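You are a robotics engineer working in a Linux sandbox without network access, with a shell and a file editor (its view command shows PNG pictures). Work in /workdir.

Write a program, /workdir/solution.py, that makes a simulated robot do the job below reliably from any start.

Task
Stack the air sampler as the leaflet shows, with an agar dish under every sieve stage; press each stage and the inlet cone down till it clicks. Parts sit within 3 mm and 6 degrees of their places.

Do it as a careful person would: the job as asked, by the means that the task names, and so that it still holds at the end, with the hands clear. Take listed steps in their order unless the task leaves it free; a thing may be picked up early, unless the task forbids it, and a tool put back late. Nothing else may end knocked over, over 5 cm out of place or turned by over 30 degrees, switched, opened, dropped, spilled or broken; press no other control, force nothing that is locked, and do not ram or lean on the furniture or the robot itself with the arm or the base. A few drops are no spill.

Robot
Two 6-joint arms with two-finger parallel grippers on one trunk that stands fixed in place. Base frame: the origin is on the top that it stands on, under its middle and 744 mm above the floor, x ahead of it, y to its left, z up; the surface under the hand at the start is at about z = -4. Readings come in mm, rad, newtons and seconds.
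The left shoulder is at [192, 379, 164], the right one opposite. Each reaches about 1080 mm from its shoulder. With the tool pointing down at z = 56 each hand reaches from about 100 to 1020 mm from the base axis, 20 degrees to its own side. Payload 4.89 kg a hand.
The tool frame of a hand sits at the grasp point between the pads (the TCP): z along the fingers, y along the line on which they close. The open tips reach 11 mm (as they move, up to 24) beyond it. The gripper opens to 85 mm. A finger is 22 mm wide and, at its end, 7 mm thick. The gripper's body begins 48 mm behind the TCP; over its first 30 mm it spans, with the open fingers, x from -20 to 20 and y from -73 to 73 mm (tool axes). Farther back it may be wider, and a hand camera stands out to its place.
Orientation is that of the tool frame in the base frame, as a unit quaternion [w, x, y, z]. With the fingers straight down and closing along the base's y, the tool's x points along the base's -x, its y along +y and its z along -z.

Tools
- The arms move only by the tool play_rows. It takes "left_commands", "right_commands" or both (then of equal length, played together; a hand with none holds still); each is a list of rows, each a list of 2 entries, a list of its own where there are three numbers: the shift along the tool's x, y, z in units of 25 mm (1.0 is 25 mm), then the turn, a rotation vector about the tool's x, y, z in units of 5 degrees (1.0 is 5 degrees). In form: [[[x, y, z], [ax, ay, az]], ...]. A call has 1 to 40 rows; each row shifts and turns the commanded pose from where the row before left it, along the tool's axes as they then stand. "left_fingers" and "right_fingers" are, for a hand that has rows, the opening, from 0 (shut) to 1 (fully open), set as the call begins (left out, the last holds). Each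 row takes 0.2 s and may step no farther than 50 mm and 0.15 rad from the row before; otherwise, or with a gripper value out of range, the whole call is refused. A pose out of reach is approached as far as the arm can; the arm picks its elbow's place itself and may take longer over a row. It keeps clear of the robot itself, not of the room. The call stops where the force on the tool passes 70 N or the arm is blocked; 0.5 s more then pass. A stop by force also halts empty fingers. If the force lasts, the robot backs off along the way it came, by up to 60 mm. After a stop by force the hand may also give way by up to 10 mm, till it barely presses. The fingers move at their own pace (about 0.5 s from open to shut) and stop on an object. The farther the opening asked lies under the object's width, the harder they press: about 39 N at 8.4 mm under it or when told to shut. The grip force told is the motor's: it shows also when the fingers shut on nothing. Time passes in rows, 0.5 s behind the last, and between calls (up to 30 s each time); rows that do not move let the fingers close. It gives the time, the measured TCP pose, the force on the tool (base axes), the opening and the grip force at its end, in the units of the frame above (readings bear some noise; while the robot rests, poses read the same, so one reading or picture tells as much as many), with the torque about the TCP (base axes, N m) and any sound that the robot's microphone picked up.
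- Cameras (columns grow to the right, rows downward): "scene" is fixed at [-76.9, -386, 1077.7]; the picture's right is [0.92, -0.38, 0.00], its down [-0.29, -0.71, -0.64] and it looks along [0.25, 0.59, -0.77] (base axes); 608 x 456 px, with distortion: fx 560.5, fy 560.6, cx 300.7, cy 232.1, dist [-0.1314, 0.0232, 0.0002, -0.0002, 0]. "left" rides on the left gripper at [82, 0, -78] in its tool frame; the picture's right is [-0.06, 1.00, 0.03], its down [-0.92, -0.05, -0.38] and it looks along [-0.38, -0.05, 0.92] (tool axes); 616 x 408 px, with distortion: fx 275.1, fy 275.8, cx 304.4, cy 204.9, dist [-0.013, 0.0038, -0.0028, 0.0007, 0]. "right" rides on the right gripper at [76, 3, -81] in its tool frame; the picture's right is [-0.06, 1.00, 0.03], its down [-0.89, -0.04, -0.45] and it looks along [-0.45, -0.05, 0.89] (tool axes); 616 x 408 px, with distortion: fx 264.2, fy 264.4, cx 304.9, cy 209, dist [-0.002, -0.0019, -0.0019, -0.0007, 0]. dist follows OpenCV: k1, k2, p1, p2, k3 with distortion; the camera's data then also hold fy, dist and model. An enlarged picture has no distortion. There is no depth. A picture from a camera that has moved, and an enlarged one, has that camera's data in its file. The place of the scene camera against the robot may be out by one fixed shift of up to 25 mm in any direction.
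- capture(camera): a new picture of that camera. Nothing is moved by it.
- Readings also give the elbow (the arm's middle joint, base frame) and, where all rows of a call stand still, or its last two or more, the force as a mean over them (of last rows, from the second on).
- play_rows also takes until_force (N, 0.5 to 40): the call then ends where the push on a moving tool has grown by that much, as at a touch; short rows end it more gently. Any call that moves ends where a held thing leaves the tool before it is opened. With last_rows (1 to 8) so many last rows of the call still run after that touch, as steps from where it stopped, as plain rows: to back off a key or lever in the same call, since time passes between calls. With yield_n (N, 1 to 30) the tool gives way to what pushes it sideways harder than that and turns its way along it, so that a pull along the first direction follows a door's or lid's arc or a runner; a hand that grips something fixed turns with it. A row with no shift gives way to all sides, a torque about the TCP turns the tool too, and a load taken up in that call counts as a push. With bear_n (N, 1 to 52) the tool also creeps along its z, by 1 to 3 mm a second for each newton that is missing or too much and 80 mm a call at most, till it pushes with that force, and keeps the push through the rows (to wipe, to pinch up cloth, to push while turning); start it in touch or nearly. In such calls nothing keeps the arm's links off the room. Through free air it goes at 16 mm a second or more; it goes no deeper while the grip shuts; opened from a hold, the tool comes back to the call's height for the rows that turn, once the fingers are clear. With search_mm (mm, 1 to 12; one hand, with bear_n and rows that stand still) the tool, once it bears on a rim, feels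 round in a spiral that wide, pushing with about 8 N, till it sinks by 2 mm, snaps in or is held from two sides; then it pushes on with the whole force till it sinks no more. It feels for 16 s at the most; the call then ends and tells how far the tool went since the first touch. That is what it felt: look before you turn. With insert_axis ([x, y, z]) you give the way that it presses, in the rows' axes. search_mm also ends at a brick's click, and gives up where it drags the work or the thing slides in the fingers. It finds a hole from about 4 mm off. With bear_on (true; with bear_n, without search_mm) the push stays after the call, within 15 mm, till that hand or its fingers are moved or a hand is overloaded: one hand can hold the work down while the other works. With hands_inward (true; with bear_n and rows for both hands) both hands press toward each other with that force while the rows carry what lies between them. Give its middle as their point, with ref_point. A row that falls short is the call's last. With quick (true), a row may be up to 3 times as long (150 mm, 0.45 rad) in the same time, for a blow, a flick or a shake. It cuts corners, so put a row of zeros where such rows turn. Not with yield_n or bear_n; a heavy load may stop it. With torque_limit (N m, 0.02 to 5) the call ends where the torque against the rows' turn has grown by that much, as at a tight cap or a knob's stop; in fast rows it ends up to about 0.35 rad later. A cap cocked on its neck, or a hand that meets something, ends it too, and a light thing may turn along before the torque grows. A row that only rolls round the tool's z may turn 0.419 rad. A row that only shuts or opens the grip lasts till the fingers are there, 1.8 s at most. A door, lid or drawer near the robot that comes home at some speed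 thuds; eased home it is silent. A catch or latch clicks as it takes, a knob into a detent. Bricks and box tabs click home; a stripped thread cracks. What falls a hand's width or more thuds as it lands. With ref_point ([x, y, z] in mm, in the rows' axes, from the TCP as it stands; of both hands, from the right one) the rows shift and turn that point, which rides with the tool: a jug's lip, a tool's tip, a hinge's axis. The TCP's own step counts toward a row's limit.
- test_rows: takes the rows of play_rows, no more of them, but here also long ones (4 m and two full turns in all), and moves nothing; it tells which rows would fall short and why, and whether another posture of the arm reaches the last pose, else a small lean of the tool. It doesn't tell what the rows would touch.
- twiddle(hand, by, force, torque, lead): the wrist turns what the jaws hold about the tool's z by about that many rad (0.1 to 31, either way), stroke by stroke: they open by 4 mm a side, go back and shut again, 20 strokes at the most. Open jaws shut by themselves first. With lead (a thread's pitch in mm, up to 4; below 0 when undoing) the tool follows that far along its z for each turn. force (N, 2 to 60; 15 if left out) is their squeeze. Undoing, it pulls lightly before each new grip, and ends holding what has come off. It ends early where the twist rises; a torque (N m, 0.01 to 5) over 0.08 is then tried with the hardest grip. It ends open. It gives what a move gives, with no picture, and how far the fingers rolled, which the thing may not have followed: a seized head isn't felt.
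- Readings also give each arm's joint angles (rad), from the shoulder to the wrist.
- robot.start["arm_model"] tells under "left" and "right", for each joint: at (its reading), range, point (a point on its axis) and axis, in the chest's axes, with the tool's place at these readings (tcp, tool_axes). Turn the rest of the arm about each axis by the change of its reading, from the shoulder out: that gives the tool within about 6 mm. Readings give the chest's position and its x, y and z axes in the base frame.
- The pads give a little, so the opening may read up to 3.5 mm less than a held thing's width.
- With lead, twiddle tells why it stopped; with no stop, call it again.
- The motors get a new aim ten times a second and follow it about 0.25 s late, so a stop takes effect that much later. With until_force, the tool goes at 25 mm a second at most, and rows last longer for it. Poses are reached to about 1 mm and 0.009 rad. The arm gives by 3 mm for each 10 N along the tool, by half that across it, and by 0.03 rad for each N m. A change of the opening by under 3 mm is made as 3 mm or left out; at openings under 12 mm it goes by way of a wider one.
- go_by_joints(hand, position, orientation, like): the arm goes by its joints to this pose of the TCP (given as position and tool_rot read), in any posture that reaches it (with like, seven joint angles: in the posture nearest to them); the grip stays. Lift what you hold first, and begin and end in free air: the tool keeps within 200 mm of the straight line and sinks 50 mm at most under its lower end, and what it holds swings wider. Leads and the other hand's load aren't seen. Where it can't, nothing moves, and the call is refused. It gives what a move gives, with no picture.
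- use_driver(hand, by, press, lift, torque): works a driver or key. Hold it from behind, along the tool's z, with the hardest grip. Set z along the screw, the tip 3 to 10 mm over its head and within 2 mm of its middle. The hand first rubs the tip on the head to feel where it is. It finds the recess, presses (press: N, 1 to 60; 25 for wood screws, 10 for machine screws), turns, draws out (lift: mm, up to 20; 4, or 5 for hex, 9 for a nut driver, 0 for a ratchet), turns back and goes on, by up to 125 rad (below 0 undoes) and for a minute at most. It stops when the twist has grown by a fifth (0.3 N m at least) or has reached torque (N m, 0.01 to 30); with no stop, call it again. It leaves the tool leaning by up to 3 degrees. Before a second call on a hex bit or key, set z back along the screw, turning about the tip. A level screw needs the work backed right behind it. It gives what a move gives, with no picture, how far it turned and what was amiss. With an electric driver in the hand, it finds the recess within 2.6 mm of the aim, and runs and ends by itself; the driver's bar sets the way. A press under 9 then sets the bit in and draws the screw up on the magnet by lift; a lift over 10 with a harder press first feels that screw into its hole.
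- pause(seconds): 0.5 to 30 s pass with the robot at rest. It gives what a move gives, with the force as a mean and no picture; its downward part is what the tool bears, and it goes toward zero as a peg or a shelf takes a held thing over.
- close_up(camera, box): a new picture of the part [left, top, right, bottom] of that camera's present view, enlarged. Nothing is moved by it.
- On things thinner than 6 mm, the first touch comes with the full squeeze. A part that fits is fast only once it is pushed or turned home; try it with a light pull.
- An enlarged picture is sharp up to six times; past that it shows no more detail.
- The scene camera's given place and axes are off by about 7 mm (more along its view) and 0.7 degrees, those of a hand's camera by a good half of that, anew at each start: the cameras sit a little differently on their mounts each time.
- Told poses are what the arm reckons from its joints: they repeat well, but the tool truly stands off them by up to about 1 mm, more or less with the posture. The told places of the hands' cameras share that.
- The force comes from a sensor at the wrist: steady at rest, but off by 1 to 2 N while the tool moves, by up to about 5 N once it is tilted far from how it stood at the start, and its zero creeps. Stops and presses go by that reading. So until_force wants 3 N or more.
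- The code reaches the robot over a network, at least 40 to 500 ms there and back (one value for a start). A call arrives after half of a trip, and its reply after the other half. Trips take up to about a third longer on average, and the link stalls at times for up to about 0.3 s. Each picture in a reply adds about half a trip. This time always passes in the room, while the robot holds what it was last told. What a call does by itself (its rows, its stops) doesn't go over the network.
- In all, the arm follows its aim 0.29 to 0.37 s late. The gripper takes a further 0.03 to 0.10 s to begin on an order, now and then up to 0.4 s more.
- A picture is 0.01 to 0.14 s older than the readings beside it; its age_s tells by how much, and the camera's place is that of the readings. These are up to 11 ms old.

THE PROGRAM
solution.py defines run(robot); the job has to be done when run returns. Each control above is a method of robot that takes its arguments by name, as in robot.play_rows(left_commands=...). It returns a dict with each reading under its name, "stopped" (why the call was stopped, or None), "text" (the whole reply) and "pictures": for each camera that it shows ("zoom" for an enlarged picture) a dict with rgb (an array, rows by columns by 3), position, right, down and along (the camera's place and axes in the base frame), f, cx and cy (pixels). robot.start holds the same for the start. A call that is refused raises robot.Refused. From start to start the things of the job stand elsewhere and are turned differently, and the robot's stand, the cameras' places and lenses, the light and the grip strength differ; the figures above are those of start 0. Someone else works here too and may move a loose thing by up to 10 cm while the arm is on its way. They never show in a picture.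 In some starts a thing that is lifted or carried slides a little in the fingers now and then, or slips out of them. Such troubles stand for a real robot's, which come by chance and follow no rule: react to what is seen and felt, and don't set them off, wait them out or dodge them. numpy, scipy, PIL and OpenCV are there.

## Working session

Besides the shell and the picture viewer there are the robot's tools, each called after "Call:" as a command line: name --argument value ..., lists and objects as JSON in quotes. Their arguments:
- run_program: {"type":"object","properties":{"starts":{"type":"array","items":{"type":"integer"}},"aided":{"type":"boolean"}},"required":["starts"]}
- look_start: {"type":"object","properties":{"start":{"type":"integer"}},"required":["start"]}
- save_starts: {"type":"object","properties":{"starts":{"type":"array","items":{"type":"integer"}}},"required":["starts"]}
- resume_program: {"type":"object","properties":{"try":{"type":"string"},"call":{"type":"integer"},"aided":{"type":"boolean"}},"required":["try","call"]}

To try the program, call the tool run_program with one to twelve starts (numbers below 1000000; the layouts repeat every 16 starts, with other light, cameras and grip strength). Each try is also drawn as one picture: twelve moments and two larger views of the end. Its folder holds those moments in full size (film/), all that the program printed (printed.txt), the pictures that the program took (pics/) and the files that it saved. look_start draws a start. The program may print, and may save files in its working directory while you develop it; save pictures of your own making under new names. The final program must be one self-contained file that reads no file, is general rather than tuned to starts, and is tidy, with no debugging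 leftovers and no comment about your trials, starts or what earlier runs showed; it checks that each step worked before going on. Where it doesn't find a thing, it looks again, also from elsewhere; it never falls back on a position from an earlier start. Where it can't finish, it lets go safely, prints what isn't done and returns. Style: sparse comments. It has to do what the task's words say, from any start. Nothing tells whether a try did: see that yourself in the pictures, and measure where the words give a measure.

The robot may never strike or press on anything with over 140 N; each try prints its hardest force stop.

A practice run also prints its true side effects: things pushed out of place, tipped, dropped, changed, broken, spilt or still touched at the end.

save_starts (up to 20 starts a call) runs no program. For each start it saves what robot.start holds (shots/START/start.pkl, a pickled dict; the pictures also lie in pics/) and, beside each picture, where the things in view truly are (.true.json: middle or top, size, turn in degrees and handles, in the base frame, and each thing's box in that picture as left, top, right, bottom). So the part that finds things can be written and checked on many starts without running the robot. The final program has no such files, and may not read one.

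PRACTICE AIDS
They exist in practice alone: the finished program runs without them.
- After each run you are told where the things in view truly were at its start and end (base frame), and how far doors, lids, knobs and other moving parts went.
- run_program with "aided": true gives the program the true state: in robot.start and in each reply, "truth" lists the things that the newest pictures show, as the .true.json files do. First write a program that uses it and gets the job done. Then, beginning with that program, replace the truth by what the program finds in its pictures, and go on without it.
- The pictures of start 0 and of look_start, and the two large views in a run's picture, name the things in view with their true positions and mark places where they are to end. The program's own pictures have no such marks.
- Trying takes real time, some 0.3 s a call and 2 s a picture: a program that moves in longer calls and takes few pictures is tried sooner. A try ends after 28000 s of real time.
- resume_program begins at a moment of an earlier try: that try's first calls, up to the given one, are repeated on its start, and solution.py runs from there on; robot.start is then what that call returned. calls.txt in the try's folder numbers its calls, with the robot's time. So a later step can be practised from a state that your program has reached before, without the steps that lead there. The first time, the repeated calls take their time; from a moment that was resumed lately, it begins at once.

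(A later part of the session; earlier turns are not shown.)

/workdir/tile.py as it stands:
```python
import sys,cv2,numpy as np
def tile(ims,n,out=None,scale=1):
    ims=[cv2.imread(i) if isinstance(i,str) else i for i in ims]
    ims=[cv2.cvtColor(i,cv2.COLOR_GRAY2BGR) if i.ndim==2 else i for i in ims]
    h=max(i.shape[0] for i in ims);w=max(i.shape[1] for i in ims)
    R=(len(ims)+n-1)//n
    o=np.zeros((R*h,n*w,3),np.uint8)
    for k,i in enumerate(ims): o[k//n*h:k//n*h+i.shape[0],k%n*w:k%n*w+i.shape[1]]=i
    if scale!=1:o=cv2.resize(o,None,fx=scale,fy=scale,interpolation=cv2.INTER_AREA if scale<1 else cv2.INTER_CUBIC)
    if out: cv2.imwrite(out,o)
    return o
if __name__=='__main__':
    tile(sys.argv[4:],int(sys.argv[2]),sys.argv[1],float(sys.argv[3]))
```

```bash
cd /workdir && cat src/a_base.py src/b_arm.py
```

```text
"""Stack the six-stage air sampler: dish, stage, ..., inlet cone. Lengths in mm, angles in rad."""
from collections import Counter
from dataclasses import dataclass, replace
from itertools import cycle, product

import cv2
import numpy as np
from scipy import ndimage
from scipy.cluster.hierarchy import fcluster, linkage
from scipy.optimize import least_squares, linear_sum_assignment, minimize
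from scipy.spatial import cKDTree
from scipy.spatial.transform import Rotation

UP = np.array([0.0, 0.0, 1.0])
STILL = [[0.0, 0.0, 0.0], [0.0, 0.0, 0.0]]
HIGH = 380.0
OPEN = 85.0


class Retry(Exception):
    """A step did not work, and may be tried again."""


class GiveUp(Exception):
    """The job cannot go on."""


def norm(v):
    return np.linalg.norm(v, axis=-1)


def unit(v):
    return v / np.maximum(norm(v), 1e-9)[..., None]


def wrap(angle):
    return (angle + np.pi) % (2 * np.pi) - np.pi


def heading(angle):
    return np.stack([np.cos(angle), np.sin(angle), np.zeros_like(angle)], -1)


def tip_reach(opening):
    return np.interp(opening, [0, 25, 37, 46, 56, 70, 85], [24.1, 23.9, 22.8, 21.7, 19.8, 16.4, 11.0])


def pose(point, yaw, tilt=0.0):
    """A tool pose: TCP, the heading that its camera faces, and its lean about the closing line."""
    return np.array([*point, yaw, tilt], float)


def raised(tool, by):
    return tool + np.array([0, 0, by, 0, 0])


def at_height(tool, z):
    return raised(tool, z - tool[2])


def axes(tool):
    yaw, tilt = tool[..., 3], tool[..., 4, None]
    ahead = heading(yaw)
    x = UP * np.sin(tilt) - ahead * np.cos(tilt)
    z = -UP * np.cos(tilt) - ahead * np.sin(tilt)
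    return np.stack([x, np.cross(z, x), z], -1)


def fingertips(tool, opening):
    corners = [(x, side * (opening / 2 + 3), tip_reach(opening)) for x in (-9, 9) for side in (-1, 1)]
    return tool[:3] + corners @ axes(tool).T


class View:
    """A picture with its camera. The mount correction is shared, so it may be learnt later."""

    def __init__(self, picture, correction):
        self.rgb = np.ascontiguousarray(picture["rgb"], np.float32)
        self.size = np.array(self.rgb.shape[1::-1])
        self.told_place = np.array(picture["position"], float)
        self.told_axes = np.array([picture[k] for k in ("right", "down", "along")], float).T
        self.focal = np.array([picture["f"], picture.get("fy", picture["f"])], float)
        self.middle = np.array([picture["cx"], picture["cy"]], float)
        self.dist = np.array(picture.get("dist", np.zeros(5)), float)
        self.correction = correction
        self.robot_spheres = []

    @property
    def place(self):
        return self.told_place + self.told_axes @ self.correction[:3]

    @property
    def axes(self):
        return self.told_axes @ cv2.Rodrigues(self.correction[3:])[0]

    def project(self, points):
        v = (points - self.place) @ self.axes
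        depth = np.maximum(v[..., 2], 1e-3)
        x, y = v[..., 0] / depth, v[..., 1] / depth
        r2 = x * x + y * y
        k1, k2, p1, p2, k3 = self.dist
        gain = 1 + r2 * (k1 + r2 * (k2 + r2 * k3))
        bent = np.stack([x * gain + 2 * p1 * x * y + p2 * (r2 + 2 * x * x),
                         y * gain + 2 * p2 * x * y + p1 * (r2 + 2 * y * y)], -1)
        return np.where((r2 < 4)[..., None], bent * self.focal + self.middle, -1e4)

    def sample(self, points):
        """Colours at a grid of base-frame points, and which of them are in the picture."""
        pixels = self.project(points).astype(np.float32)
        inside = np.all((pixels >= 0) & (pixels <= self.size - 1), -1)
        return cv2.remap(self.rgb, pixels, None, cv2.INTER_LINEAR, borderMode=cv2.BORDER_REPLICATE), inside

    def shows(self, point):
        ring = polar_grid(point, [45], 8)
        return np.all(self.sample(ring)[1] & ~self.hidden(ring))

    def hidden(self, points):
        """Which points the robot itself covers."""
        rays = unit(points - self.place)
        covered = np.zeros(points.shape[:-1], bool)
        for centre, radius in self.robot_spheres:
            way = centre - self.place
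            if norm(way) > radius + 18:
                covered |= rays @ way > np.sqrt(way @ way - (radius + 8) ** 2)
        return covered


class Arm:
    UPPER, FORE, OFFSET, WRIST, HAND = 425.0, 392.0, 134.0, 100.0, 242.0

    def __init__(self, robot, side, readings):
        self.robot, self.side, self.readings = robot, side, readings
        self.base = np.add(robot.start["arm_model"][side]["point"][0], robot.start["chest position"])
        self.inward = 1.0 if side == "right" else -1.0
        self.correction = np.zeros(6)
        self.calibrated = False
        self.load = None
        self.lens = self.capture()
        position, turn = self.frame()
        self.lens.told_place = turn.T @ (self.lens.told_place - position)
        self.lens.told_axes = turn.T @ self.lens.told_axes
        # The lean that puts the view straight down midway between the picture's edge and a held part.
        camera, edge = self.lens.told_place, self.lens.told_axes @ [0, -self.lens.middle[1] / self.lens.focal[1], 1]
        self.peek = (np.arctan2(-edge[0], edge[2]) + np.arctan2(camera[0] - STAGE.radius, 24 - camera[2])) / 2

    def read(self, name):
        return np.array(self.readings[f"{self.side}_{name}"], float)

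    def frame(self):
        return self.read("position"), Rotation.from_quat(np.roll(self.read("tool_rot"), -1)).as_matrix()

    @property
    def tool(self):
        position, turn = self.frame()
        return pose(position, np.arctan2(-turn[0, 1], turn[1, 1]), np.arctan2(turn[2, 0], -turn[2, 2]))

    @property
    def width(self):
        return float(self.read("gripper_width"))

    def distance(self, point):
        return norm(point[..., :2] - self.base[:2])

    def bearing(self, point):
        return np.arctan2(point[..., 1] - self.base[1], point[..., 0] - self.base[0])

    def wrist(self, tool):
        """The wrist's centre, and the heading of the plane in which the links swing."""
        centre = tool[..., :3] - self.HAND * axes(tool)[..., 2]
        aside = np.arcsin(np.minimum(1, self.OFFSET / self.distance(centre)))
        return centre, self.bearing(centre) - self.inward * aside

    def roll(self, tool):
        return wrap(tool[..., 3] - self.wrist(tool)[1])

    def rest(self, swing):
        """A high pose, swung outward by this angle."""
        return at_height(pose(self.base + 370 * heading(-self.inward * swing), -self.inward * swing), HIGH)

    def detour(self, goal, height, radius):
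        """Stops to the goal that cross over at no less than this height and this distance from the base."""
        up, over = (at_height(tool, max(tool[2], height)) for tool in (self.tool, goal))
        wide = [tool + np.r_[(radius - self.distance(tool)) * heading(self.bearing(tool)), 0, 0]
                for tool in (up, over) if self.distance(tool) < radius]
        return [up, *wide, over, goal]

    def spheres(self, path, opening):
        """Centres (one set for each pose) and radii of spheres that cover the hand, its load and the arm."""
        half, tip = opening / 2, tip_reach(opening)
        finger = [(x, half + 4, tip - z, 5) for x in (-6, 6) for z in (5, 15, 25)]
        finger += [(0, half + 12, tip - 42, 15), (0, half / 2 + 32, -38, 18), (0, 50, -62, 23), (0, 18, -70, 23)]
        camera = self.lens.told_place
        hand = finger + [(x, -y, z, r) for x, y, z, r in finger] + [(0, 0, z, 45) for z in (-115, -150, -190)]
        hand += [(camera[0], y, camera[2] - 10, 28) for y in (-15, 15)] + [(0, 0, -self.HAND, 62)]
        if self.load:
            radius = self.load.kind.radius
            hand += [(*(radius - 6) * heading(a)[:2], tip, 6) for a in np.arange(8) * np.pi / 4]
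        hand = np.array(hand)
        turn = axes(path)
        centres, radii = [path[:, None, :3] + hand[:, :3] @ turn.transpose(0, 2, 1)], [hand[:, 3]]

        wrist, swing = self.wrist(path)
        aside = heading(swing + self.inward * np.pi / 2)
        knuckle = wrist - self.inward * self.WRIST * unit(np.cross(turn[..., 2], aside))
        end = knuckle - self.OFFSET * aside
        span, along = norm(end - self.base)[:, None], unit(end - self.base)
        out = np.minimum((span ** 2 + self.UPPER ** 2 - self.FORE ** 2) / (2 * span), self.UPPER)
        elbow = self.base + out * along + np.sqrt(self.UPPER ** 2 - out ** 2) * self.inward * np.cross(along, aside)
        shoulder = self.base + 155 * aside
        for a, b, radius, count in ((wrist, knuckle, 48, 3), (knuckle, end - 30 * aside, 50, 5), (end, elbow, 50, 9),
                                    (elbow + 140 * aside, shoulder, 62, 9), (shoulder, self.base + 0 * aside, 62, 4)):
            centres.append(np.linspace(a, b, count, axis=1))
            radii.append(np.full(count, radius))
        return np.concatenate(centres, 1), np.concatenate(radii)

    def path(self, stops, stride=35.0, turn=0.13):
        """Poses from here through the stops, swinging round the base and keeping the roll in its range."""
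        polar = [np.array([self.distance(t), self.bearing(t), t[2], self.wrist(t)[1] + self.roll(t), t[4]])
                 for t in (self.tool, *stops)]
        legs = []
        for a, b in zip(polar, polar[1:]):
            length = norm((b - a)[:3] * [1, max(a[0], b[0]), 1])
            count = int(max(length / stride, norm((b - a)[3:]) / turn)) + 1
            legs.append(np.linspace(a, b, count + 1))
        steps = np.concatenate(legs)[1:]
        return np.c_[self.base[:2] + steps[:, :1] * heading(steps[:, 1])[:, :2], steps[:, 2:]]

    def rows(self, path):
        position, turn = self.frame()
        rows = []
        for tool in path:
            spin = Rotation.from_matrix(turn.T @ axes(tool)).as_rotvec(degrees=True)
            rows.append([(turn.T @ (tool[:3] - position) / 25).tolist(), (spin / 5).tolist()])
            position, turn = tool[:3], axes(tool)
        return rows

    def reaches(self, stops):
        try:
            reply = self.robot.test_rows(**{f"{self.side}_commands": self.rows(self.path(stops, 120, 0.45))})
        except self.robot.Refused:
            return False
        return not any("short" in key for key in reply)

    def play(self, rows, opening=None, **options):
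        if opening is not None:
            options[f"{self.side}_fingers"] = float(np.clip(opening / OPEN, 0, 1))
        reply = self.robot.play_rows(**{f"{self.side}_commands": rows}, **options)
        self.readings.update(reply)
        return reply

    def move(self, *stops, stride=35.0):
        rows = self.rows(self.path(stops, stride))
        for first in range(0, len(rows), 40):
            reply = self.play(rows[first:first + 40])
            if "left the tool" in str(reply["stopped"]) and not self.load and len(stops) == 1:
                # Fingers that come off a pressed rim are taken for a lost grip.
                reply = self.play(self.rows(self.path(stops, stride)))
            if reply["stopped"] or any("out of reach" in key for key in reply):
                raise Retry(reply["stopped"] or "a pose is out of reach")

    def settle(self, goal):
        self.move(goal, stride=15)
        error = goal - self.tool
        if norm(error[:2]) > 0.8:
            self.move(np.r_[goal[:3] - 0.4 * error[:3], goal[3:]])

    def feel(self, goal):
        """Move gently toward the goal; tell whether something was touched on the way."""
        stride = max(2.0, norm((goal - self.tool)[:3]) / 30)
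        return bool(self.play(self.rows(self.path([goal], stride)), until_force=4)["stopped"])

    def fingers(self, opening):
        if self.play([STILL] * 2, opening)["stopped"]:
            self.play([STILL] * 2, opening)

    def grips(self, width):
        return self.read("grasp_force") > 6 and width - 6 < self.width < width + 1.8

    def capture(self):
        return View(self.robot.capture(camera=self.side)["pictures"][self.side], self.correction)

    def zoom(self, point, radius):
        position, turn = self.frame()
        ring = point + radius * heading(np.arange(12) * np.pi / 6)
        pixels = np.clip(self.lens.project((ring - position) @ turn), 0, self.lens.size)
        if np.ptp(pixels, axis=0).min() < 20:
            raise Retry("the place is out of view")
        box = [int(v) for v in (*pixels.min(0), *pixels.max(0))]
        return View(self.robot.close_up(camera=self.side, box=box)["pictures"]["zoom"], self.correction)

    def camera_over(self, tool):
        """A pose at the same height whose camera stands straight above this pose's TCP, and sees it."""
        tool = pose(tool[:3], tool[3], max(tool[4], self.peek))
        return tool - np.r_[(axes(tool) @ self.lens.place)[:2], 0, 0, 0]
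```

```bash
cd /workdir && cat src/c_see.py
```

```text
@dataclass(frozen=True)
class Kind:
    """Nominal shape of a round thing. Its plainest circle has the radius `edge` and the height `face`."""
    name: str
    radius: float
    height: float
    face: float
    edge: float
    rim: float


DISH = Kind("dish", 19.5, 12.5, 8.0, 18.0, 19.0)
STAGE = Kind("stage", 29.0, 24.5, 24.5, 25.1, 23.0)
CONE = Kind("cone", 29.0, 55.0, 55.0, 10.4, 11.4)
PUMP = Kind("pump", 100.0, 62.0, 57.5, 4.95, 23.0)
PITCH, RECESS, TRAY = 20.0, 4.5, 4.0
GRIP_HEIGHT, PLAY = 5.0, 15.0
# Hues of the stages in the leaflet's order, from the finest sieve (6) up to the coarsest (1).
HUES = {"purple": 275, "blue": 220, "green": 145, "yellow": 48, "orange": 24, "red": 3}


@dataclass(eq=False)
class Thing:
    kind: Kind
    foot: np.ndarray
    score: float = 0.0
    sure: bool = True
    hue: float = 0.0
    name: str = ""


def level_grid(centre, half, step, yaw=0.0):
    ticks = np.arange(-half, half + step / 2, step)
    return centre + ticks[None, :, None] * heading(yaw) + ticks[:, None, None] * heading(yaw + np.pi / 2)


def polar_grid(centre, radii, count):
    return centre + np.asarray(radii)[:, None, None] * heading(np.arange(count) * 2 * np.pi / count)


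def roundness(colours, inside, radii, faint):
    """For each pixel, how fully edges follow a circle round it, at the best of these radii in pixels."""
    slope = cv2.Scharr(colours, -1, 1, 0) / 32 + 1j * cv2.Scharr(colours, -1, 0, 1) / 32
    lines = inside * (slope ** 2).sum(-1) / ((abs(slope) ** 2).sum(-1) + faint ** 2)
    ticks = np.arange(-int(max(radii)) - 2, int(max(radii)) + 3)
    offset = ticks + 1j * ticks[:, None]
    best = np.zeros(inside.shape)
    for radius in radii:
        ring = np.maximum(0, 1 - abs(abs(offset) - radius))
        ring = ring / ring.sum() * np.exp(2j * np.angle(offset))
        best = np.maximum(best, cv2.filter2D(lines.real, -1, ring.real) + cv2.filter2D(lines.imag, -1, ring.imag))
    return best


def appraise(view, kind, centre):
    """How well (0 to 1) the colours round a centre suit a kind, and the hue of a stage's band."""
    colours = view.sample(polar_grid(centre, np.arange(34), 24))[0] + 10
    light = np.log(colours.mean(-1))
    tint = np.log(colours) - light[..., None]
    hue = 0.0
    if kind is DISH:
        red = tint[..., 0] - tint[..., 1]
        merit = np.median(red[4:15].mean(0) - red[22:26].min(0)) / 0.25
    elif kind is STAGE:
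        band = colours[23:31] / np.median(colours[:15], (0, 1))
        vivid = np.ptp(band, axis=-1)
        mix = unit((band * vivid[..., None] ** 3).sum((0, 1)))
        hue = cv2.cvtColor(mix.astype(np.float32)[None, None], cv2.COLOR_RGB2HSV)[0, 0, 0]
        merit = min(np.median(vivid.max(0)) / 0.08, 2 - norm(tint[:15]).mean() / 0.25)
    else:
        edge = round(kind.edge)
        hole = np.percentile(light[edge + 1:edge + 9].max(0) - light[:edge - 2].mean(0), 10)
        merit = min(hole / 0.5, 2 - norm(tint[12:] - np.median(tint[12:], (0, 1))).mean() / 0.05)
    return np.clip(merit, 0, 1), hue


def spot(view, kind, level, step=1.5):
    """Things of a kind that seem to stand at this level."""
    grid = level_grid(np.r_[view.place[:2], level + kind.face], 1.15 * (view.place[2] - level - kind.face), step)
    flat, sizes = view.sample(grid), np.linspace(0.87, 1.08, 5) / step
    rounds = roundness(*flat, sizes * kind.edge, 4.0)
    if kind is PUMP:
        rounds *= np.minimum(1, 2 * roundness(*flat, sizes * (kind.rim - 1.5), 4.0))
    things = []
    for peak in zip(*np.nonzero((rounds == ndimage.maximum_filter(rounds, 15)) & (rounds > 0.5))):
        window = tuple(slice(max(0, i - 2), i + 3) for i in peak)
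        weights = np.maximum(0, rounds[window] - 0.8 * rounds[peak])
        centre = np.tensordot(weights, grid[window]) / weights.sum()
        merit, hue = appraise(view, kind, centre)
        from_above = unit(view.place - centre)[2] > np.cos(0.5)
        things.append(Thing(kind, centre - kind.face * UP, rounds[peak] * merit, from_above, hue, kind.name))
    return [thing for thing in things if thing.score > 0.5]


def spot_twice(pair, kind, level):
    """Things that both views of a pair show at about this level."""
    first, second = (spot(view, kind, level) for view in pair)
    return [replace(a, score=(a.score + b.score) / 2 - 0.01 * parallax)
            for a in first for b in second if (parallax := norm(a.foot - b.foot)) < 5]


def distinct(things):
    """The best sighting at each place, best first."""
    kept = []
    for thing in sorted(things, key=lambda thing: -0.2 * thing.sure - thing.score):
        if all(norm((thing.foot - other.foot)[:2]) > 28 for other in kept):
            kept.append(thing)
    return kept


def relief(pair, step=1.5):
    """Points of all that stands up from the table, from the parallax between two views."""
    first, second = pair
    baseline = second.place - first.place
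    grid = level_grid(first.place * [1, 1, 0], 620, step, np.arctan2(baseline[1], baseline[0]))
    (a, inside_a), (b, inside_b) = first.sample(grid), second.sample(grid)
    matcher = cv2.StereoSGBM_create(-8, 96, 7, 600, 2400, 1, 31, 15, 150, 1)
    shift = matcher.compute(a.astype(np.uint8), b.astype(np.uint8)) / 16
    texture = ndimage.uniform_filter(abs(cv2.Scharr(a.mean(-1), -1, 1, 0)) / 32, 3)
    row, column = np.nonzero((shift > 3) & (texture > 3) & ndimage.binary_erosion(inside_a & inside_b, iterations=5))
    share = shift[row, column, None] / (shift[row, column, None] + norm(baseline) / step)
    points = grid[row, column] * (1 - share) + first.place * share
    points = points[~(first.hidden(points) | second.hidden(points))]
    cells, counts = np.unique(np.round(points, -1), axis=0, return_counts=True)
    cells = cells[counts >= 6]
    return cells[cKDTree(cells).query_ball_point(cells, 25, return_length=True) >= 4]


def whole_board(points, near):
    """The full rectangle of the largest steep plane near a place, since blank margins show no parallax."""
    points = points[norm(points - near) < 520]
    if len(points) < 100:
        return np.empty((0, 3))
    a, b, c = np.random.default_rng(0).choice(points, (3, 3000))
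    normals = unit(np.cross(b - a, c - a))
    planes = (abs((points - p) @ n) < 12 for p, n in zip(a, normals) if norm(n[:2]) > 0.8)
    board = points[max(planes, key=np.sum, default=points[:, 2] > np.inf)]
    if len(board) < 80:
        return np.empty((0, 3))
    labels = fcluster(linkage(board[:, :2]), 45, "distance")
    board = board[labels == np.bincount(labels).argmax()]
    normal = np.linalg.eigh(np.cov(board.T))[1][:, 0]
    level = unit(np.cross(UP, normal))
    basis = np.array([level, np.cross(normal, level)])
    flat = (board - board.mean(0)) @ basis.T
    (left, bottom), (right, top) = np.percentile(flat, (0.5, 99.5), 0) + [[-15, -15], [15, 25]]
    return board.mean(0) + np.mgrid[left:right:45j, bottom:top:28j].reshape(2, -1).T @ basis


def straight_edges(view, centre, radius):
    """Points along straight edges, such as a tray's rim, that pass close by a round thing."""
    lines, strengths = [], []
    for yaw in np.arange(72) * np.pi / 72:
        grid = level_grid(centre, radius + 22, 1.0, yaw)
        colours, inside = view.sample(grid)
        clear = inside & (norm(grid - centre) > 1.15 * radius + 2)
        clear = clear[2:] & clear[:-2]
        steps = np.clip(np.log((colours[2:] + 10) / (colours[:-2] + 10)), -0.15, 0.15) * clear[..., None]
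        strengths.append(norm(steps.sum(1)) / np.maximum(clear.sum(1), 30))
        lines.append(grid[1:-1, ::4])
    return np.array(lines)[np.array(strengths) > max(0.16, 0.9 * np.max(strengths))].reshape(-1, 3)


def centre_rings(view, guess, inner, outer, channels=np.eye(3)):
    """The point near the guess round which the edges between two radii are most concentric."""
    def blur(shift, step):
        rings = view.sample(polar_grid(guess + [*shift, 0], np.arange(inner, outer, step / 2), 120))[0]
        change = (rings[2:] - rings[:-2]) @ channels
        return -((change / np.sqrt(norm(change) + 3)[..., None]).mean(1) ** 2).sum()

    shift = min(np.mgrid[-3:3:13j, -3:3:13j].reshape(2, -1).T, key=lambda shift: blur(shift, 0.8))
    options = {"initial_simplex": shift + 0.25 * np.eye(3, 2), "xatol": 0.01, "fatol": 1}
    return guess + [*minimize(blur, shift, (0.4,), "Nelder-Mead", options=options).x, 0]


def roundest(view, kind, guess, slack, step=0.5):
    """Rough centre of the kind's edge circle near the guess."""
    grid = level_grid(guess, 1.2 * kind.edge + slack, step)
    colours, inside = view.sample(grid)
    radii = np.arange(0.86, 1.12, 0.02) * kind.edge / step
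    rounds = roundness(cv2.GaussianBlur(colours, (0, 0), 0.7), inside, radii, 3.0) * (norm(grid - guess) < slack)
    if rounds.max() < 0.5:
        raise Retry(f"the {kind.name} is not where it was")
    return grid[np.unravel_index(rounds.argmax(), rounds.shape)]


def trace(view, kind, guess, slack):
    """Exact centre and relative size of the edge circle of a thing that is seen from above."""
    channels = [[1.0], [-1.0], [0.0]] if kind is DISH else np.eye(3)
    centre = centre_rings(view, roundest(view, kind, guess, slack), 0.7 * kind.edge, 1.15 * kind.edge, channels)
    if appraise(view, kind, centre)[0] < 0.2:
        raise Retry(f"something else is where the {kind.name} was")
    sizes = np.arange(0.8, 1.15, 0.001)
    profile = view.sample(polar_grid(centre, sizes * kind.edge, 120))[0].mean(1)
    if kind is DISH:
        signal = profile[:, 1] - profile[:, 0]
    elif kind is STAGE:
        signal = norm(np.cross(profile, unit(profile[0])))
    else:
        signal = profile.sum(1)
    rise = ndimage.gaussian_filter1d(signal, 12, order=1)
    first = np.argmax(rise >= 0.5 * rise.max())
    return centre, sizes[first + rise[first:first + 40].argmax()]
```

```bash
cd /workdir && sed -n 1,290p src/d_job.py
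```

```text
class Bench:
    """What is known of the bench, and how to look and move about in it."""

    def __init__(self, robot):
        readings = dict(robot.start)
        self.arms = [Arm(robot, side, readings) for side in ("left", "right")]
        self.cloud = self.scenery = np.empty((0, 3))
        self.snags = np.empty((0, 3))
        self.loose, self.stack = [], []
        self.scale = 1.0
        self.turns = cycle((-1.2, 0.5, -0.5, 1.2, 0.0))

    def nearest_arms(self, point):
        return sorted(self.arms, key=lambda arm: arm.distance(point))

    def obstacles(self, without=None):
        points = [self.scenery, [-1000 * UP]]
        for thing in self.loose + self.stack:
            if thing is not without and all(thing is not arm.load for arm in self.arms):
                kind = thing.kind
                shoulder = PITCH if kind is CONE else kind.height - RECESS
                rings = [(r, shoulder) for r in np.arange(kind.radius, 15, -14)] + [(kind.rim, kind.height)]
                points += [polar_grid(thing.foot + self.scale * z * UP, [self.scale * r], 36)[0] for r, z in rings]
        return cKDTree(np.concatenate(points))

    @staticmethod
    def gaps(arm, path, obstacles, opening=None):
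        centres, radii = arm.spheres(np.array(path), opening or arm.width)
        over_trays = np.where(radii > 20, centres[..., 2] - 12, np.inf)
        return np.minimum(obstacles.query(centres, distance_upper_bound=120)[0], over_trays) - radii

    def route(self, arm, goal):
        """Stops of the lowest clear way to a pose, or None."""
        obstacles = self.obstacles()
        at_ends = self.gaps(arm, [arm.tool, goal], obstacles).min(0)
        heights = np.arange(min(arm.tool[2], goal[2]) + 20, HIGH + 60, 50)
        ways = [[goal]] + [arm.detour(goal, z, radius) for z in heights for radius in (0, 340)]
        for margin, stops in product((15, 4, -4), ways):
            clear = self.gaps(arm, arm.path(stops, 10, 0.1), obstacles) >= np.minimum(margin, at_ends - 4)
            if clear.all() and arm.reaches(stops):
                return stops
        return None

    def go(self, arm, goal):
        stops = self.route(arm, goal)
        if not stops:
            raise Retry("there is no clear way")
        arm.move(*stops)

    def try_go(self, arm, goal):
        stops = self.gaps(arm, [goal], self.obstacles()).min() > 10 and self.route(arm, goal)
        if stops:
            arm.move(*stops)
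        return bool(stops)

    def make_room(self, arm):
        other = next(other for other in self.arms if other is not arm)
        for swing in (1.0, 0.5, 0.0) if self.stack else (0.0,):
            if norm((other.tool - other.rest(swing))[:3]) < 20 or self.try_go(other, other.rest(swing)):
                return

    def overlook(self, point, turn):
        """Two views, side by side, from high above a point; None if no arm gets there."""
        for arm in self.nearest_arms(point):
            self.make_room(arm)
            bearing = arm.bearing(point)
            post = arm.base + np.clip(arm.distance(point), 290, 650) * heading(bearing)
            for yaw in (bearing + arm.inward * turn, bearing, bearing - arm.inward * turn):
                middle = arm.camera_over(at_height(pose(post, yaw, 0.15), HIGH))
                aside = np.r_[28 * heading(yaw + np.pi / 2), 0, 0]
                pair = [self.wide_view(arm) for tool in (middle - aside, middle + aside) if self.try_go(arm, tool)]
                if len(pair) == 2:
                    return pair
        return None

    def wide_view(self, arm):
        view = arm.capture()
        for each in self.arms:
            centres, radii = each.spheres(each.tool[None], each.width)
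            view.robot_spheres += zip(centres[0], radii)
        return view

    def add_relief(self, pair):
        if pair:
            points = relief(pair)
            self.cloud = np.r_[self.cloud, points[np.minimum(*(arm.distance(points) for arm in self.arms)) > 120]]

    def map_scenery(self, things):
        """Take in the leaflet, and whatever else stands round the pump and its parts."""
        pump = things[0].foot
        self.add_relief(self.overlook(pump, -1.5))
        leaflet = whole_board(self.cloud, pump)
        if len(leaflet):
            self.add_relief(self.overlook(0.8 * leaflet.mean(0) + 0.2 * pump, 0.0))
            leaflet = whole_board(self.cloud, pump)
        rest = self.cloud[cKDTree(leaflet).query(self.cloud)[0] > 20]
        for thing in things:
            rest = rest[norm((rest - thing.foot)[:, :2]) > thing.kind.radius + 18]
        solid = cKDTree(rest).query_ball_point(rest, 40, return_length=True) >= 30
        self.scenery = np.r_[leaflet, rest[solid]]

    def search(self, wanted, first, then=(), levels=(0.0,), plausible=lambda thing: True):
        """Look at the first places, then at others, till the wanted number of each kind is clearly seen."""
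        around = [arm.base + reach * heading(arm.inward * swing) for arm in self.nearest_arms(first[0])
                  for reach, swing in ((380, 0.9), (380, -0.9), (600, 0))]
        places, checked, seen, best = [*first, *then, *around], [], [], []
        for look in range(len(places) + 10):
            leads = [thing for thing in best if not thing.sure and look >= len(first)]
            leads = [thing for thing in leads if norm(thing.foot - leads[0].foot) < 250]
            if look >= len(first) and not leads and (len(best) == sum(wanted.values()) or not places):
                break
            point = np.mean([thing.foot for thing in leads], 0) if leads else places.pop(0)
            pair = self.overlook(point, 0.0 if look < len(first) else next(self.turns))
            checked += [lead for lead in leads if len(leads) == 1 or all(view.shows(lead.foot) for view in pair or ())]
            seen = [thing for thing in seen if thing not in checked]
            if not self.stack:
                self.add_relief(pair)
            for thing in (t for kind in wanted for level in levels if pair for t in spot_twice(pair, kind, level)):
                second_look = any(norm((thing.foot - lead.foot)[:2]) < 30 for lead in checked)
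                thing.sure = thing.score > 0.72 and (thing.sure or second_look)
                if plausible(thing) and (thing.sure or not second_look):
                    seen.append(thing)
            seen = distinct(seen)
            best = [thing for kind, count in wanted.items() for thing in [t for t in seen if t.kind is kind][:count]]
        return [thing for thing in best if thing.score > 0.72]

    def bare_place(self, part, arm):
        """A free, flat place between a part and the pump, well within the arm's reach."""
        middle = (part.foot + self.stack[0].foot) / 2
        middle[2] = self.stack[0].foot[2]
        pair = self.overlook(middle, 0.0)
        if pair:
            grid = level_grid(middle, 180, 2.0)
            colours, inside = pair[0].sample(grid)
            rough = ndimage.gaussian_gradient_magnitude(np.log(colours[..., 0] + 10), 1) > 0.025
            room = 2.0 * ndimage.distance_transform_edt(np.pad(inside & ~rough & ~pair[0].hidden(grid), 1))[1:-1, 1:-1]
            apart = cKDTree(self.obstacles(part).data[:, :2]).query(grid[..., :2])[0]
            spare = np.minimum(room - 4, apart - 22) - part.kind.radius
            cost = norm(grid - middle) - 12 * np.minimum(spare, 12)
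            cost -= 2 * sum(np.minimum(each.distance(grid), 300) for each in self.arms)
            cost[(spare < 0) | (arm.distance(grid) < 285) | (arm.distance(grid) > 800)] = np.inf
            if np.isfinite(cost.min()):
                return grid[np.unravel_index(cost.argmin(), cost.shape)]
        raise Retry("there is no free place")

    def grasp_pose(self, kind, foot, yaw, tilt):
        tool = pose(foot + max(GRIP_HEIGHT, 2.5 + 7 * abs(np.sin(tilt))) * UP, yaw, tilt)
        return tool - np.r_[axes(tool) @ [-8 * np.sin(tilt), 0, tip_reach(2 * self.scale * kind.radius)], 0, 0]

    def approach(self, arm, part, foot, tilts=(0.0,)):
        """Poses to look at, hover over and grip a part standing at `foot`; None if the arm has none."""
        obstacles, options = self.obstacles(part), []
        opening = 2 * self.scale * part.kind.radius + PLAY
        snags = cKDTree(self.snags[norm(self.snags - foot) < 80, :2])
        for tilt, yaw in product(tilts, np.arange(24) * np.pi / 12):
            grasp = self.grasp_pose(part.kind, foot, yaw, tilt)
            hover = raised(grasp, part.kind.height + 25)
            stops = [arm.camera_over(hover), hover, grasp]
            sweep = np.concatenate([np.linspace(a, b, 6) for a, b in zip(stops, stops[1:])])
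            gaps = self.gaps(arm, sweep, obstacles, opening).min(0)
            roll = abs(arm.roll(sweep)).max()
            if roll < 2.8 and gaps.min() > -3:
                tight = np.r_[20 - gaps, 14 - snags.query(fingertips(grasp, opening)[:, :2])[0]]
                options.append((norm(np.maximum(0, tight)) + 3 * roll + 20 * abs(tilt), stops))
        for _, (look, hover, grasp) in sorted(options, key=lambda option: option[0]):
            nearer = grasp - np.r_[5 * heading(arm.bearing(grasp)) + 5 * UP, 0, 0]
            if any(arm.reaches([*way, hover, nearer]) for way in ([look], arm.detour(look, 250, 340))):
                return look, hover, grasp
        return None

    def measure(self, arm, thing, slack=14.0):
        """Where the foot of a thing under the camera is; one that looks too large stands on something."""
        kind, face = thing.kind, self.scale * thing.kind.face * UP
        view = arm.zoom(thing.foot + face, 38 + slack)
        centre, size = trace(view, kind, thing.foot + face, slack)
        by_size = view.place + (centre - view.place) * self.scale / size
        return (by_size if by_size[2] > centre[2] + 8 else centre) - face, view

    def calibrate(self, arm, thing, height_doubt):
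        """Learn how the hand's camera sits from views of one thing; return the thing's relative size."""
        self.make_room(arm)
        guess, sights = thing.foot + self.scale * thing.kind.face * UP, []
        aside = 55 if thing.kind is PUMP else 0
        for turn, height, shift in ((0, 170, -aside), (0, 170, aside), (-2.2, 120, 0), (-1.1, 70, 0),
                                    (0, 70, 0), (1.1, 70, 0), (2.0, 120, 0)):
            yaw = arm.bearing(guess) + arm.inward * turn
            tool = arm.camera_over(pose(guess + height * UP + shift * heading(yaw + np.pi / 2), yaw))
            if self.try_go(arm, tool):
                view = arm.zoom(guess, 50)
                centre, size = trace(view, thing.kind, guess, 22)
                sights.append((view, (centre - view.place) @ view.axes / size))
        if len(sights) < 4:
            raise Retry("too few views to calibrate the camera")

        def misses(p):
            arm.correction[:] = p[:6]
            across = [np.cross(p[6:] - view.place, unit(view.axes @ ray)) for view, ray in sights]
            sizes = np.array([norm(p[6:] - view.place) / norm(ray) for view, ray in sights])
            return np.r_[np.ravel(across) / 0.2, (sizes - sizes.mean()) / 0.004,
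                         p[:3] / [2.5, 2.5, 6], p[3:6] / 0.007, (p[8] - guess[2]) / height_doubt]

        fit = least_squares(misses, np.r_[np.zeros(6), guess], x_scale="jac").x
        if abs(misses(fit)).max() > 10:
            arm.correction[:] = 0
            raise Retry("the calibration views disagree")
        arm.calibrated = True
        size = np.median([norm(fit[6:] - view.place) / norm(ray) for view, ray in sights])
        thing.foot = fit[6:] - size * thing.kind.face * UP
        return size


class Job(Bench):
    def __init__(self, robot):
        super().__init__(robot)
        self.steps = [step for colour in HUES for step in ((DISH, "dish"), (STAGE, colour))] + [(CONE, "cone")]
        self.builder = None
        self.rim_height = None
        self.last_grasp = None
        self.tried = []
        self.unsure = False
        self.stack_lost = False

    @property
    def to_do(self):
        return self.steps[max(0, len(self.stack) - 1):]

    def run(self):
        self.persist(self.prepare, 3)
        while self.to_do:
            self.persist(self.add_next, 12)

    def persist(self, step, attempts):
        for _ in range(attempts):
            try:
                for arm in self.arms:
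                    self.let_go(arm)
                return step()
            except Retry as trouble:
                print(f"Trouble: {trouble}.")
                self.unsure = True
        raise GiveUp("a step keeps failing")

    def prepare(self):
        self.loose, self.stack, self.unsure = [], [], False
        self.survey()
        self.gauge()

    def survey(self):
        for arm in self.arms:
            arm.move(at_height(arm.tool, HIGH))
        for arm in sorted(self.arms, key=lambda arm: -arm.inward * arm.bearing(arm.tool)):
            arm.move(arm.rest(0.0))
        wanted = Counter([PUMP] + [kind for kind, _ in self.steps])
        found = self.search(wanted, [arm.base + [290, 0, 0] for arm in self.arms])
        if not found or found[0].kind is not PUMP:
            raise Retry("the pump is not to be seen")
        self.map_scenery(found)
        self.stack = found[:1]
        self.note(found[1:])
        self.builder = self.nearest_arms(found[0].foot)[0]

    def note(self, parts):
        stages = [part for part in parts if part.kind is STAGE]
        colours = [name for kind, name in self.to_do if kind is STAGE]
        apart = wrap(np.radians(np.subtract.outer([stage.hue for stage in stages], [HUES[name] for name in colours])))
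        for i, j in zip(*linear_sum_assignment(apart ** 2)):
            stages[i].name = colours[j]
        self.loose = parts

    def gauge(self):
        """Calibrate the builder's camera on the pump, and feel the height of the base's rim."""
        arm, pump = self.builder, self.stack[0]
        self.scale = self.calibrate(arm, pump, 8.0)
        seen = pump.foot + self.scale * PUMP.height * UP
        yaw = self.stack_poses(Thing(DISH, seen))[2][3]
        on_rim = self.rim_pose(pump, yaw)
        arm.fingers(self.rim_opening(pump))
        self.go(arm, raised(on_rim, 35))
        self.rim_height = self.feel_rim(on_rim, 22)
        arm.move(raised(on_rim, 35))
        arm.correction[:3] += UP @ axes(arm.camera_over(on_rim)) @ arm.lens.told_axes * (self.rim_height - seen[2])
        pump.foot[2] += self.rim_height - seen[2]
        for part in self.loose:
            part.foot[2] = pump.foot[2] + TRAY

    def find_parts(self, kind):
        """Find the loose parts of a kind anew: on the table, on the pump or on the stack."""
        pump = self.stack[0]
```

```bash
cd /workdir && sed -n 290,560p src/d_job.py; cat ed.py lg.sh vp.py off.py
```

```text
        pump = self.stack[0]
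        spans = {pump.foot[2] + TRAY: (60, np.inf), pump.foot[2] + 0.8 * PUMP.height: (30, PUMP.radius),
                 self.rim_height: (0, 35)}

        def plausible(thing):
            near, far = spans[min(spans, key=lambda level: abs(level - thing.foot[2]))]
            return near <= norm((thing.foot - pump.foot)[:2]) < far

        count = sum(each is kind for each, _ in self.to_do)
        known = [part.foot for part in self.loose if part.kind is kind] or [pump.foot]
        found = self.search({kind: count}, [np.median(known, 0)], [pump.foot], spans, plausible)
        self.note([part for part in self.loose if part.kind is not kind] + found)
        self.unsure = False

    def find_stack(self):
        top = self.stack[-1]
        found = self.search({top.kind: 1}, [top.foot], [], [top.foot[2]], lambda t: norm(t.foot - top.foot) < 130)
        if not found:
            if top.kind is DISH:
                self.stack.pop()
            raise Retry("the top of the stack is not to be seen")
        self.shift_stack(found[0].foot)
        self.stack_lost = False

    def let_go(self, arm):
        """Put back what the hand still holds, and lift the hand clear."""
        if arm.load and arm.read("grasp_force") > 6 and arm.width > 8:
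            self.set_down(arm, self.last_grasp)
        arm.load = None
        if self.unsure and arm.tool[2] < HIGH - 60:
            arm.move(raised(arm.tool, 45), stride=15)

    def shift_stack(self, axis):
        for thing in self.stack:
            thing.foot = np.r_[axis[:2], thing.foot[2]]

    def stack_poses(self, part):
        poses = self.approach(self.builder, part, self.stack[-1].foot + self.scale * self.stack[-1].kind.height * UP)
        if poses is None:
            raise Retry("the stack is out of reach")
        return poses

    def on_stack(self, part):
        return norm((part.foot - self.stack[-1].foot)[:2]) < 35

    def tries(self, part):
        """How often taking this part from where it lies has come to nothing."""
        return sum(norm((part.foot - place)[:2]) < 25 for place in self.tried)

    def add_next(self):
        arm, (kind, name) = self.builder, self.to_do[0]
        if self.stack_lost:
            self.find_stack()
        if self.unsure:
            self.find_parts(kind)
        choice = sorted((part for part in self.loose if part.name == name),
                        key=lambda part: (not self.on_stack(part), self.tries(part), abs(arm.distance(part.foot) - 400)))
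        if not choice:
            raise Retry(f"no {name} is to be seen")
        self.make_room(arm)
        part = choice[0]
        if not (self.on_stack(part) and self.finish(part)):
            part, poses = self.choose(choice)
            self.put_on(part, self.pick(arm, part, poses))
            if not self.finish(part):
                raise Retry(f"the {kind.name} is not home")
            self.tried.pop()
        self.loose.remove(part)
        self.stack.append(part)

    def choose(self, parts):
        for part in parts:
            poses = (self.tries(part) < 2 or self.on_stack(part)) and self.approach(self.builder, part, part.foot)
            if poses:
                return part, poses
        return parts[0], self.bring_within_reach(parts[0])

    def bring_within_reach(self, part):
        """Move a part that lies awry, or needs a leaning hand or the other arm, to where the builder can take it."""
        place = self.bare_place(part, self.builder)
        for arm in self.nearest_arms(part.foot):
            self.make_room(arm)
            for tilts in ((0.0,), (0.3, -0.3), (0.55, -0.5), (0.8,)):
                poses = self.approach(arm, part, part.foot, tilts)
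                there = poses and self.approach(arm, part, place, [poses[2][4]])
                if there:
                    if not arm.calibrated:
                        marks = [thing for thing in (*self.loose, self.stack[-1]) if thing.kind is not CONE]
                        self.calibrate(arm, replace(min(marks, key=lambda mark: abs(arm.distance(mark.foot) - 400))), 1.5)
                    self.pick(arm, part, poses)
                    self.set_down(arm, there[2])
                    self.tried.pop()
                    part.foot = place
                    self.make_room(self.builder)
                    poses = self.approach(self.builder, part, place)
                    if poses:
                        return poses
        raise Retry(f"the {part.name} is out of reach")

    def pick(self, arm, part, poses):
        """Take a part and lift it; return where its foot is in the tool's frame."""
        kind, width = part.kind, 2 * self.scale * part.kind.radius
        awry = self.tries(part) >= 2
        self.tried.append(part.foot)
        arm.fingers(width + PLAY)
        grasp = self.take_aim(arm, part, poses)
        self.snags = np.r_[self.snags, fingertips(grasp, arm.width)]
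        if not awry:
            face = part.foot + self.scale * kind.face * UP
            roundest(arm.zoom(face, 40), kind, face, 6)
        self.straddle(arm, part, grasp, 0.55 * min(kind.height, STAGE.height) + 5 * awry)
        arm.fingers(width - (5 if kind is DISH else 9))
        (position, turn), grasp = arm.frame(), arm.tool
        if not arm.grips(width):
            arm.fingers(width + PLAY)
            raise Retry(f"the fingers missed the {kind.name}")
        if not self.on_stack(part):
            self.last_grasp = grasp
        elif arm.feel(raised(grasp, 8)):
            arm.fingers(width + PLAY)
            self.shift_stack(part.foot)
            raise Retry(f"the {kind.name} does not come off the stack")
        arm.load = part
        arm.move(raised(grasp, 35), stride=12)
        self.snags = self.snags[norm(self.snags - part.foot) > 80]
        return turn.T @ (part.foot - position) * [1, 0, 1]

    def take_aim(self, arm, part, poses):
        """See just where a part is and what lies round it, and come down over it; return the pose to grip it."""
        self.go(arm, poses[0])
        part.foot, view = self.measure(arm, part)
        edges = straight_edges(view, part.foot + 10 * UP, self.scale * part.kind.radius)
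        if len(edges):
            self.snags = np.r_[self.snags, edges]
            poses = self.approach(arm, part, part.foot, [poses[2][4]]) or poses
        grasp = self.grasp_pose(part.kind, part.foot, *poses[2][3:])
        self.go(arm, at_height(grasp, arm.tool[2]))
        arm.move(raised(grasp, part.kind.height), stride=15)
        return grasp

    def straddle(self, arm, part, grasp, highest):
        """Lower the open fingers round a part; where they touch what it stands on, learn the height of its foot."""
        touched = arm.feel(grasp if self.on_stack(part) else raised(grasp, -15))
        above = fingertips(arm.tool, arm.width)[:, 2].min() - part.foot[2]
        if touched and above > highest:
            raise Retry("something is in the fingers' way")
        if touched and above < 1.5:
            part.foot[2] += above
            grasp = raised(grasp, above)
        growth = tip_reach(2 * self.scale * part.kind.radius) - tip_reach(arm.width)
        arm.move(at_height(grasp, max(grasp[2], arm.tool[2] + touched * (growth + 0.5))))

    def set_down(self, arm, grasp):
        width = 2 * self.scale * arm.load.kind.radius
        self.go(arm, raised(grasp, 35))
        arm.feel(raised(grasp, -4))
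        arm.fingers(width + PLAY)
        height, arm.load = arm.load.kind.height, None
        arm.move(raised(arm.tool, height + 25), stride=15)

    def find_seat(self, part):
        """Go to the stack, and see where the foot of the next part belongs."""
        top = self.stack[-1]
        self.go(self.builder, self.stack_poses(part)[0])
        self.stack_lost = True
        foot, view = self.measure(self.builder, top)
        self.stack_lost = False
        self.shift_stack(self.rim_round(view, foot) if top.kind is DISH else foot)
        return np.r_[top.foot[:2], self.rim_height - self.scale * RECESS]

    def rim_round(self, view, dish):
        return centre_rings(view, np.r_[dish[:2], self.rim_height], 22.5 * self.scale, 30.5 * self.scale)

    def put_on(self, part, hold):
        """Lower the held part into its seat; it is in when it has sunk to the seat's depth."""
        arm, width = self.builder, 2 * self.scale * part.kind.radius
        foot = self.find_seat(part)
        goal = pose(foot, arm.tool[3])
        goal[:3] -= axes(goal) @ hold
        leeway = 1.2 if part.kind is DISH else 2.5

        def lower(x, y):
            aim = goal + np.r_[axes(goal) @ [x, y, 0], 0, 0]
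            arm.settle(raised(aim, 12))
            touched = arm.feel(raised(aim, -4))
            if not arm.grips(width):
                raise Retry(f"the {part.kind.name} slipped from the fingers")
            return touched

        arm.move(at_height(goal, arm.tool[2]), stride=20)
        for attempt, shift in enumerate(((0, 0), (0, 0), (2, 0), (-2, 0), (4, 0), (-4, 0))):
            if attempt == 1 and lower(0, 4):
                # The part may have slid in the fingers: its height on the rim tells by how much.
                goal[2] = arm.tool[2] - self.scale * RECESS
                arm.move(raised(arm.tool, 6))
            if not lower(*shift):
                break
            if arm.tool[2] > goal[2] + leeway:
                arm.play([STILL] * 7, bear_n=4, yield_n=1)
            if arm.tool[2] < goal[2] + leeway:
                part.foot = foot
                arm.fingers(width + PLAY)
                arm.load = None
                return arm.move(raised(arm.tool, part.kind.height + 12), stride=12)
            arm.move(raised(arm.tool, 8))
        arm.move(raised(goal, 35), stride=12)
        raise Retry(f"the {part.kind.name} does not go into its seat")

    def finish(self, part):
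        """Look at a part on top of the stack, press it unless it is a dish, and tell whether it is home."""
        self.go(self.builder, self.stack_poses(part)[0])
        part.foot, view = self.measure(self.builder, part)
        if norm((part.foot - self.stack[-1].foot)[:2]) > 3:
            return False
        part.foot[2] = self.rim_height - self.scale * RECESS
        if part.kind is DISH:
            return norm((part.foot - self.rim_round(view, part.foot))[:2]) < 1.7
        return self.press(part)

    def rim_pose(self, thing, yaw):
        """The pose in which both fingertips rest on the thing's top rim."""
        return pose(thing.foot + (self.scale * thing.kind.height + tip_reach(self.rim_opening(thing))) * UP, yaw)

    def rim_opening(self, thing):
        return 2 * self.scale * thing.kind.rim - 7

    def feel_rim(self, on_rim, doubt=9.0):
        arm = self.builder
        arm.settle(raised(on_rim, doubt))
        if not arm.feel(raised(on_rim, -doubt)):
            raise Retry("the rim is not felt")
        return arm.tool[2] - tip_reach(arm.width)

    def press(self, part):
        arm = self.builder
        on_rim = self.rim_pose(part, arm.tool[3])
        home = part.foot[2] + self.scale * part.kind.height
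        arm.fingers(self.rim_opening(part))
        arm.move(at_height(on_rim, arm.tool[2]))
        height, clicked = self.feel_rim(on_rim, 14), False
        if height < home + 3.5:
            for force in (25, 38, 52):
                clicked = "snap" in str(arm.play([STILL] * 6, bear_n=force).get("heard"))
                if clicked:
                    break
            height = self.feel_rim(on_rim)
        arm.move(raised(on_rim, 30), stride=15)
        if height > home + (2.0 if clicked else 0.5):
            return False
        self.rim_height = height
        part.foot[2] += height - home
        return True

    def withdraw(self):
        for arm in self.arms:
            try:
                self.let_go(arm)
                self.try_go(arm, at_height(arm.tool, HIGH))
            except Retry as trouble:
                print(f"The {arm.side} hand could not withdraw: {trouble}.")


def run(robot):
    job = Job(robot)
    try:
        job.run()
        print("The sampler is stacked.")
    except (GiveUp, robot.Refused) as reason:
        print(f"Stopped, as {reason}. Not stacked: {', '.join(name for _, name in job.to_do)}.")
    job.withdraw()
import re
def sub(f,a,b):
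    p=f'/workdir/src/{f}.py';s=open(p).read();assert s.count(a)==1,(s.count(a),a);open(p,'w').write(s.replace(a,b))
def fn(f,name,new):
    p=f'/workdir/src/{f}.py';s=open(p).read()
    m=re.search(rf'^( *)def {name}\(.*\n(?:\1 +.*\n|\n(?=\1 +\S))*',s,re.M);assert m,name
    open(p,'w').write(s[:m.start()]+new.lstrip('\n')+s[m.end()+(0 if new else 1):])
# lg.sh run pattern
grep -E "$2" runs/$1/dev.txt | sed -E "s/\{[^}]*\}//; s/stopped in row//; s/\((left|right) hand\)://; s/; the c.*//; s/ +/ /g" | cut -c1-${3:-150}
import pickle,sys,cv2
from tile import tile
from lp import *
L=lp(sys.argv[1])
ii=[]
for a in sys.argv[4:]:
    ii+=[int(a)] if a.lstrip('-').isdigit() else [i for i,l in enumerate(L) if l[0].startswith(a)]
ims=[]
for i in ii:
    im=rgb(L[i][1])[:,:,::-1].copy();cv2.putText(im,f'{i} {L[i][0][:22]}',(2,24),0,.9,(0,255,255),2);ims.append(im)
tile(ims,int(sys.argv[2]),'v/a.png',float(sys.argv[3]))
exec(''.join(open(f'/workdir/src/{f}.py').read() for f in('a_base','b_arm','c_see','d_job')))
import pickle,glob
from tile import tile
np.set_printoptions(precision=2,suppress=True,linewidth=200,legacy='1.25')
from lp import *
class views:
    def __init__(s,run): s.L=lp(run)
    def __len__(s): return len(s.L)
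    def __getitem__(s,i):
        w,d=s.L[i];v=View.__new__(View);v.__dict__.update(d);v.rgb=rgb(d).astype(np.float32);v.who=w;return v
def plot(P,T=()):
    im=np.zeros((330,700,3),np.uint8)
    for p in P[np.argsort(P[:,2])]:
        c=cv2.applyColorMap(np.uint8([[min(255,p[2]*.7)]]),cv2.COLORMAP_JET)[0,0].tolist()
        cv2.circle(im,(int(380-p[1]/3),int(300-p[0]/3)),1,c,-1)
    return im
def pairs(V):
    W=[]
    for v in V:
        if v.who.startswith('calib'):break
        if v.who.startswith('wide'):W.append(v)
    return [(a,b) for a,b in zip(W,W[1:]) if 50<norm(a.place-b.place)<62]
import re
def job(run):
    from truth import load
    s=int(run.split('start')[1]);d=load(s if s<32 else s%16)[0]
    class R:
        start=d
        def capture(s,camera):return d
    j=Job(R());V=views(run);W=[]
    for i in range(len(V)):
        if V.L[i][0].startswith('calib'):break
        if V.L[i][0].startswith('wide'):W.append(V[i])
    j.clouds=[]
    for a,b in zip(W,W[1:]):
        if 50<norm(a.place-b.place)<62: j.add_relief((a,b))
    K={k.name:k for k in(DISH,STAGE,CONE,PUMP)}
    F=[Thing(K[n],np.array([x,y,0.])) for n,x,y,_,_ in eval(re.search('SEARCH (.*)',open(f'/workdir/runs/{run}/dev.txt').read())[1])]
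    j.overlook=lambda *a:None;j.map_scenery(F);j.stack=F[:1];j.loose=F[1:];j.builder=j.nearest_arms(F[0].foot)[0]
    return j
def top(P,c,half=350):
    im=np.zeros((half,half,3),np.uint8)
    for p in P[np.argsort(P[:,2])]:
        cv2.circle(im,(int((half-p[1]+c[1])/2),int((half-p[0]+c[0])/2)),1,cv2.applyColorMap(np.uint8([[min(255,max(0,p[2])*.8)]]),cv2.COLORMAP_JET)[0,0].tolist(),-1)
    return im
def put(arm,t,w=70):
    arm.readings[arm.side+'_position']=t[:3];arm.readings[arm.side+'_tool_rot']=np.roll(Rotation.from_matrix(axes(t)).as_quat(),1);arm.readings[arm.side+'_gripper_width']=w
```

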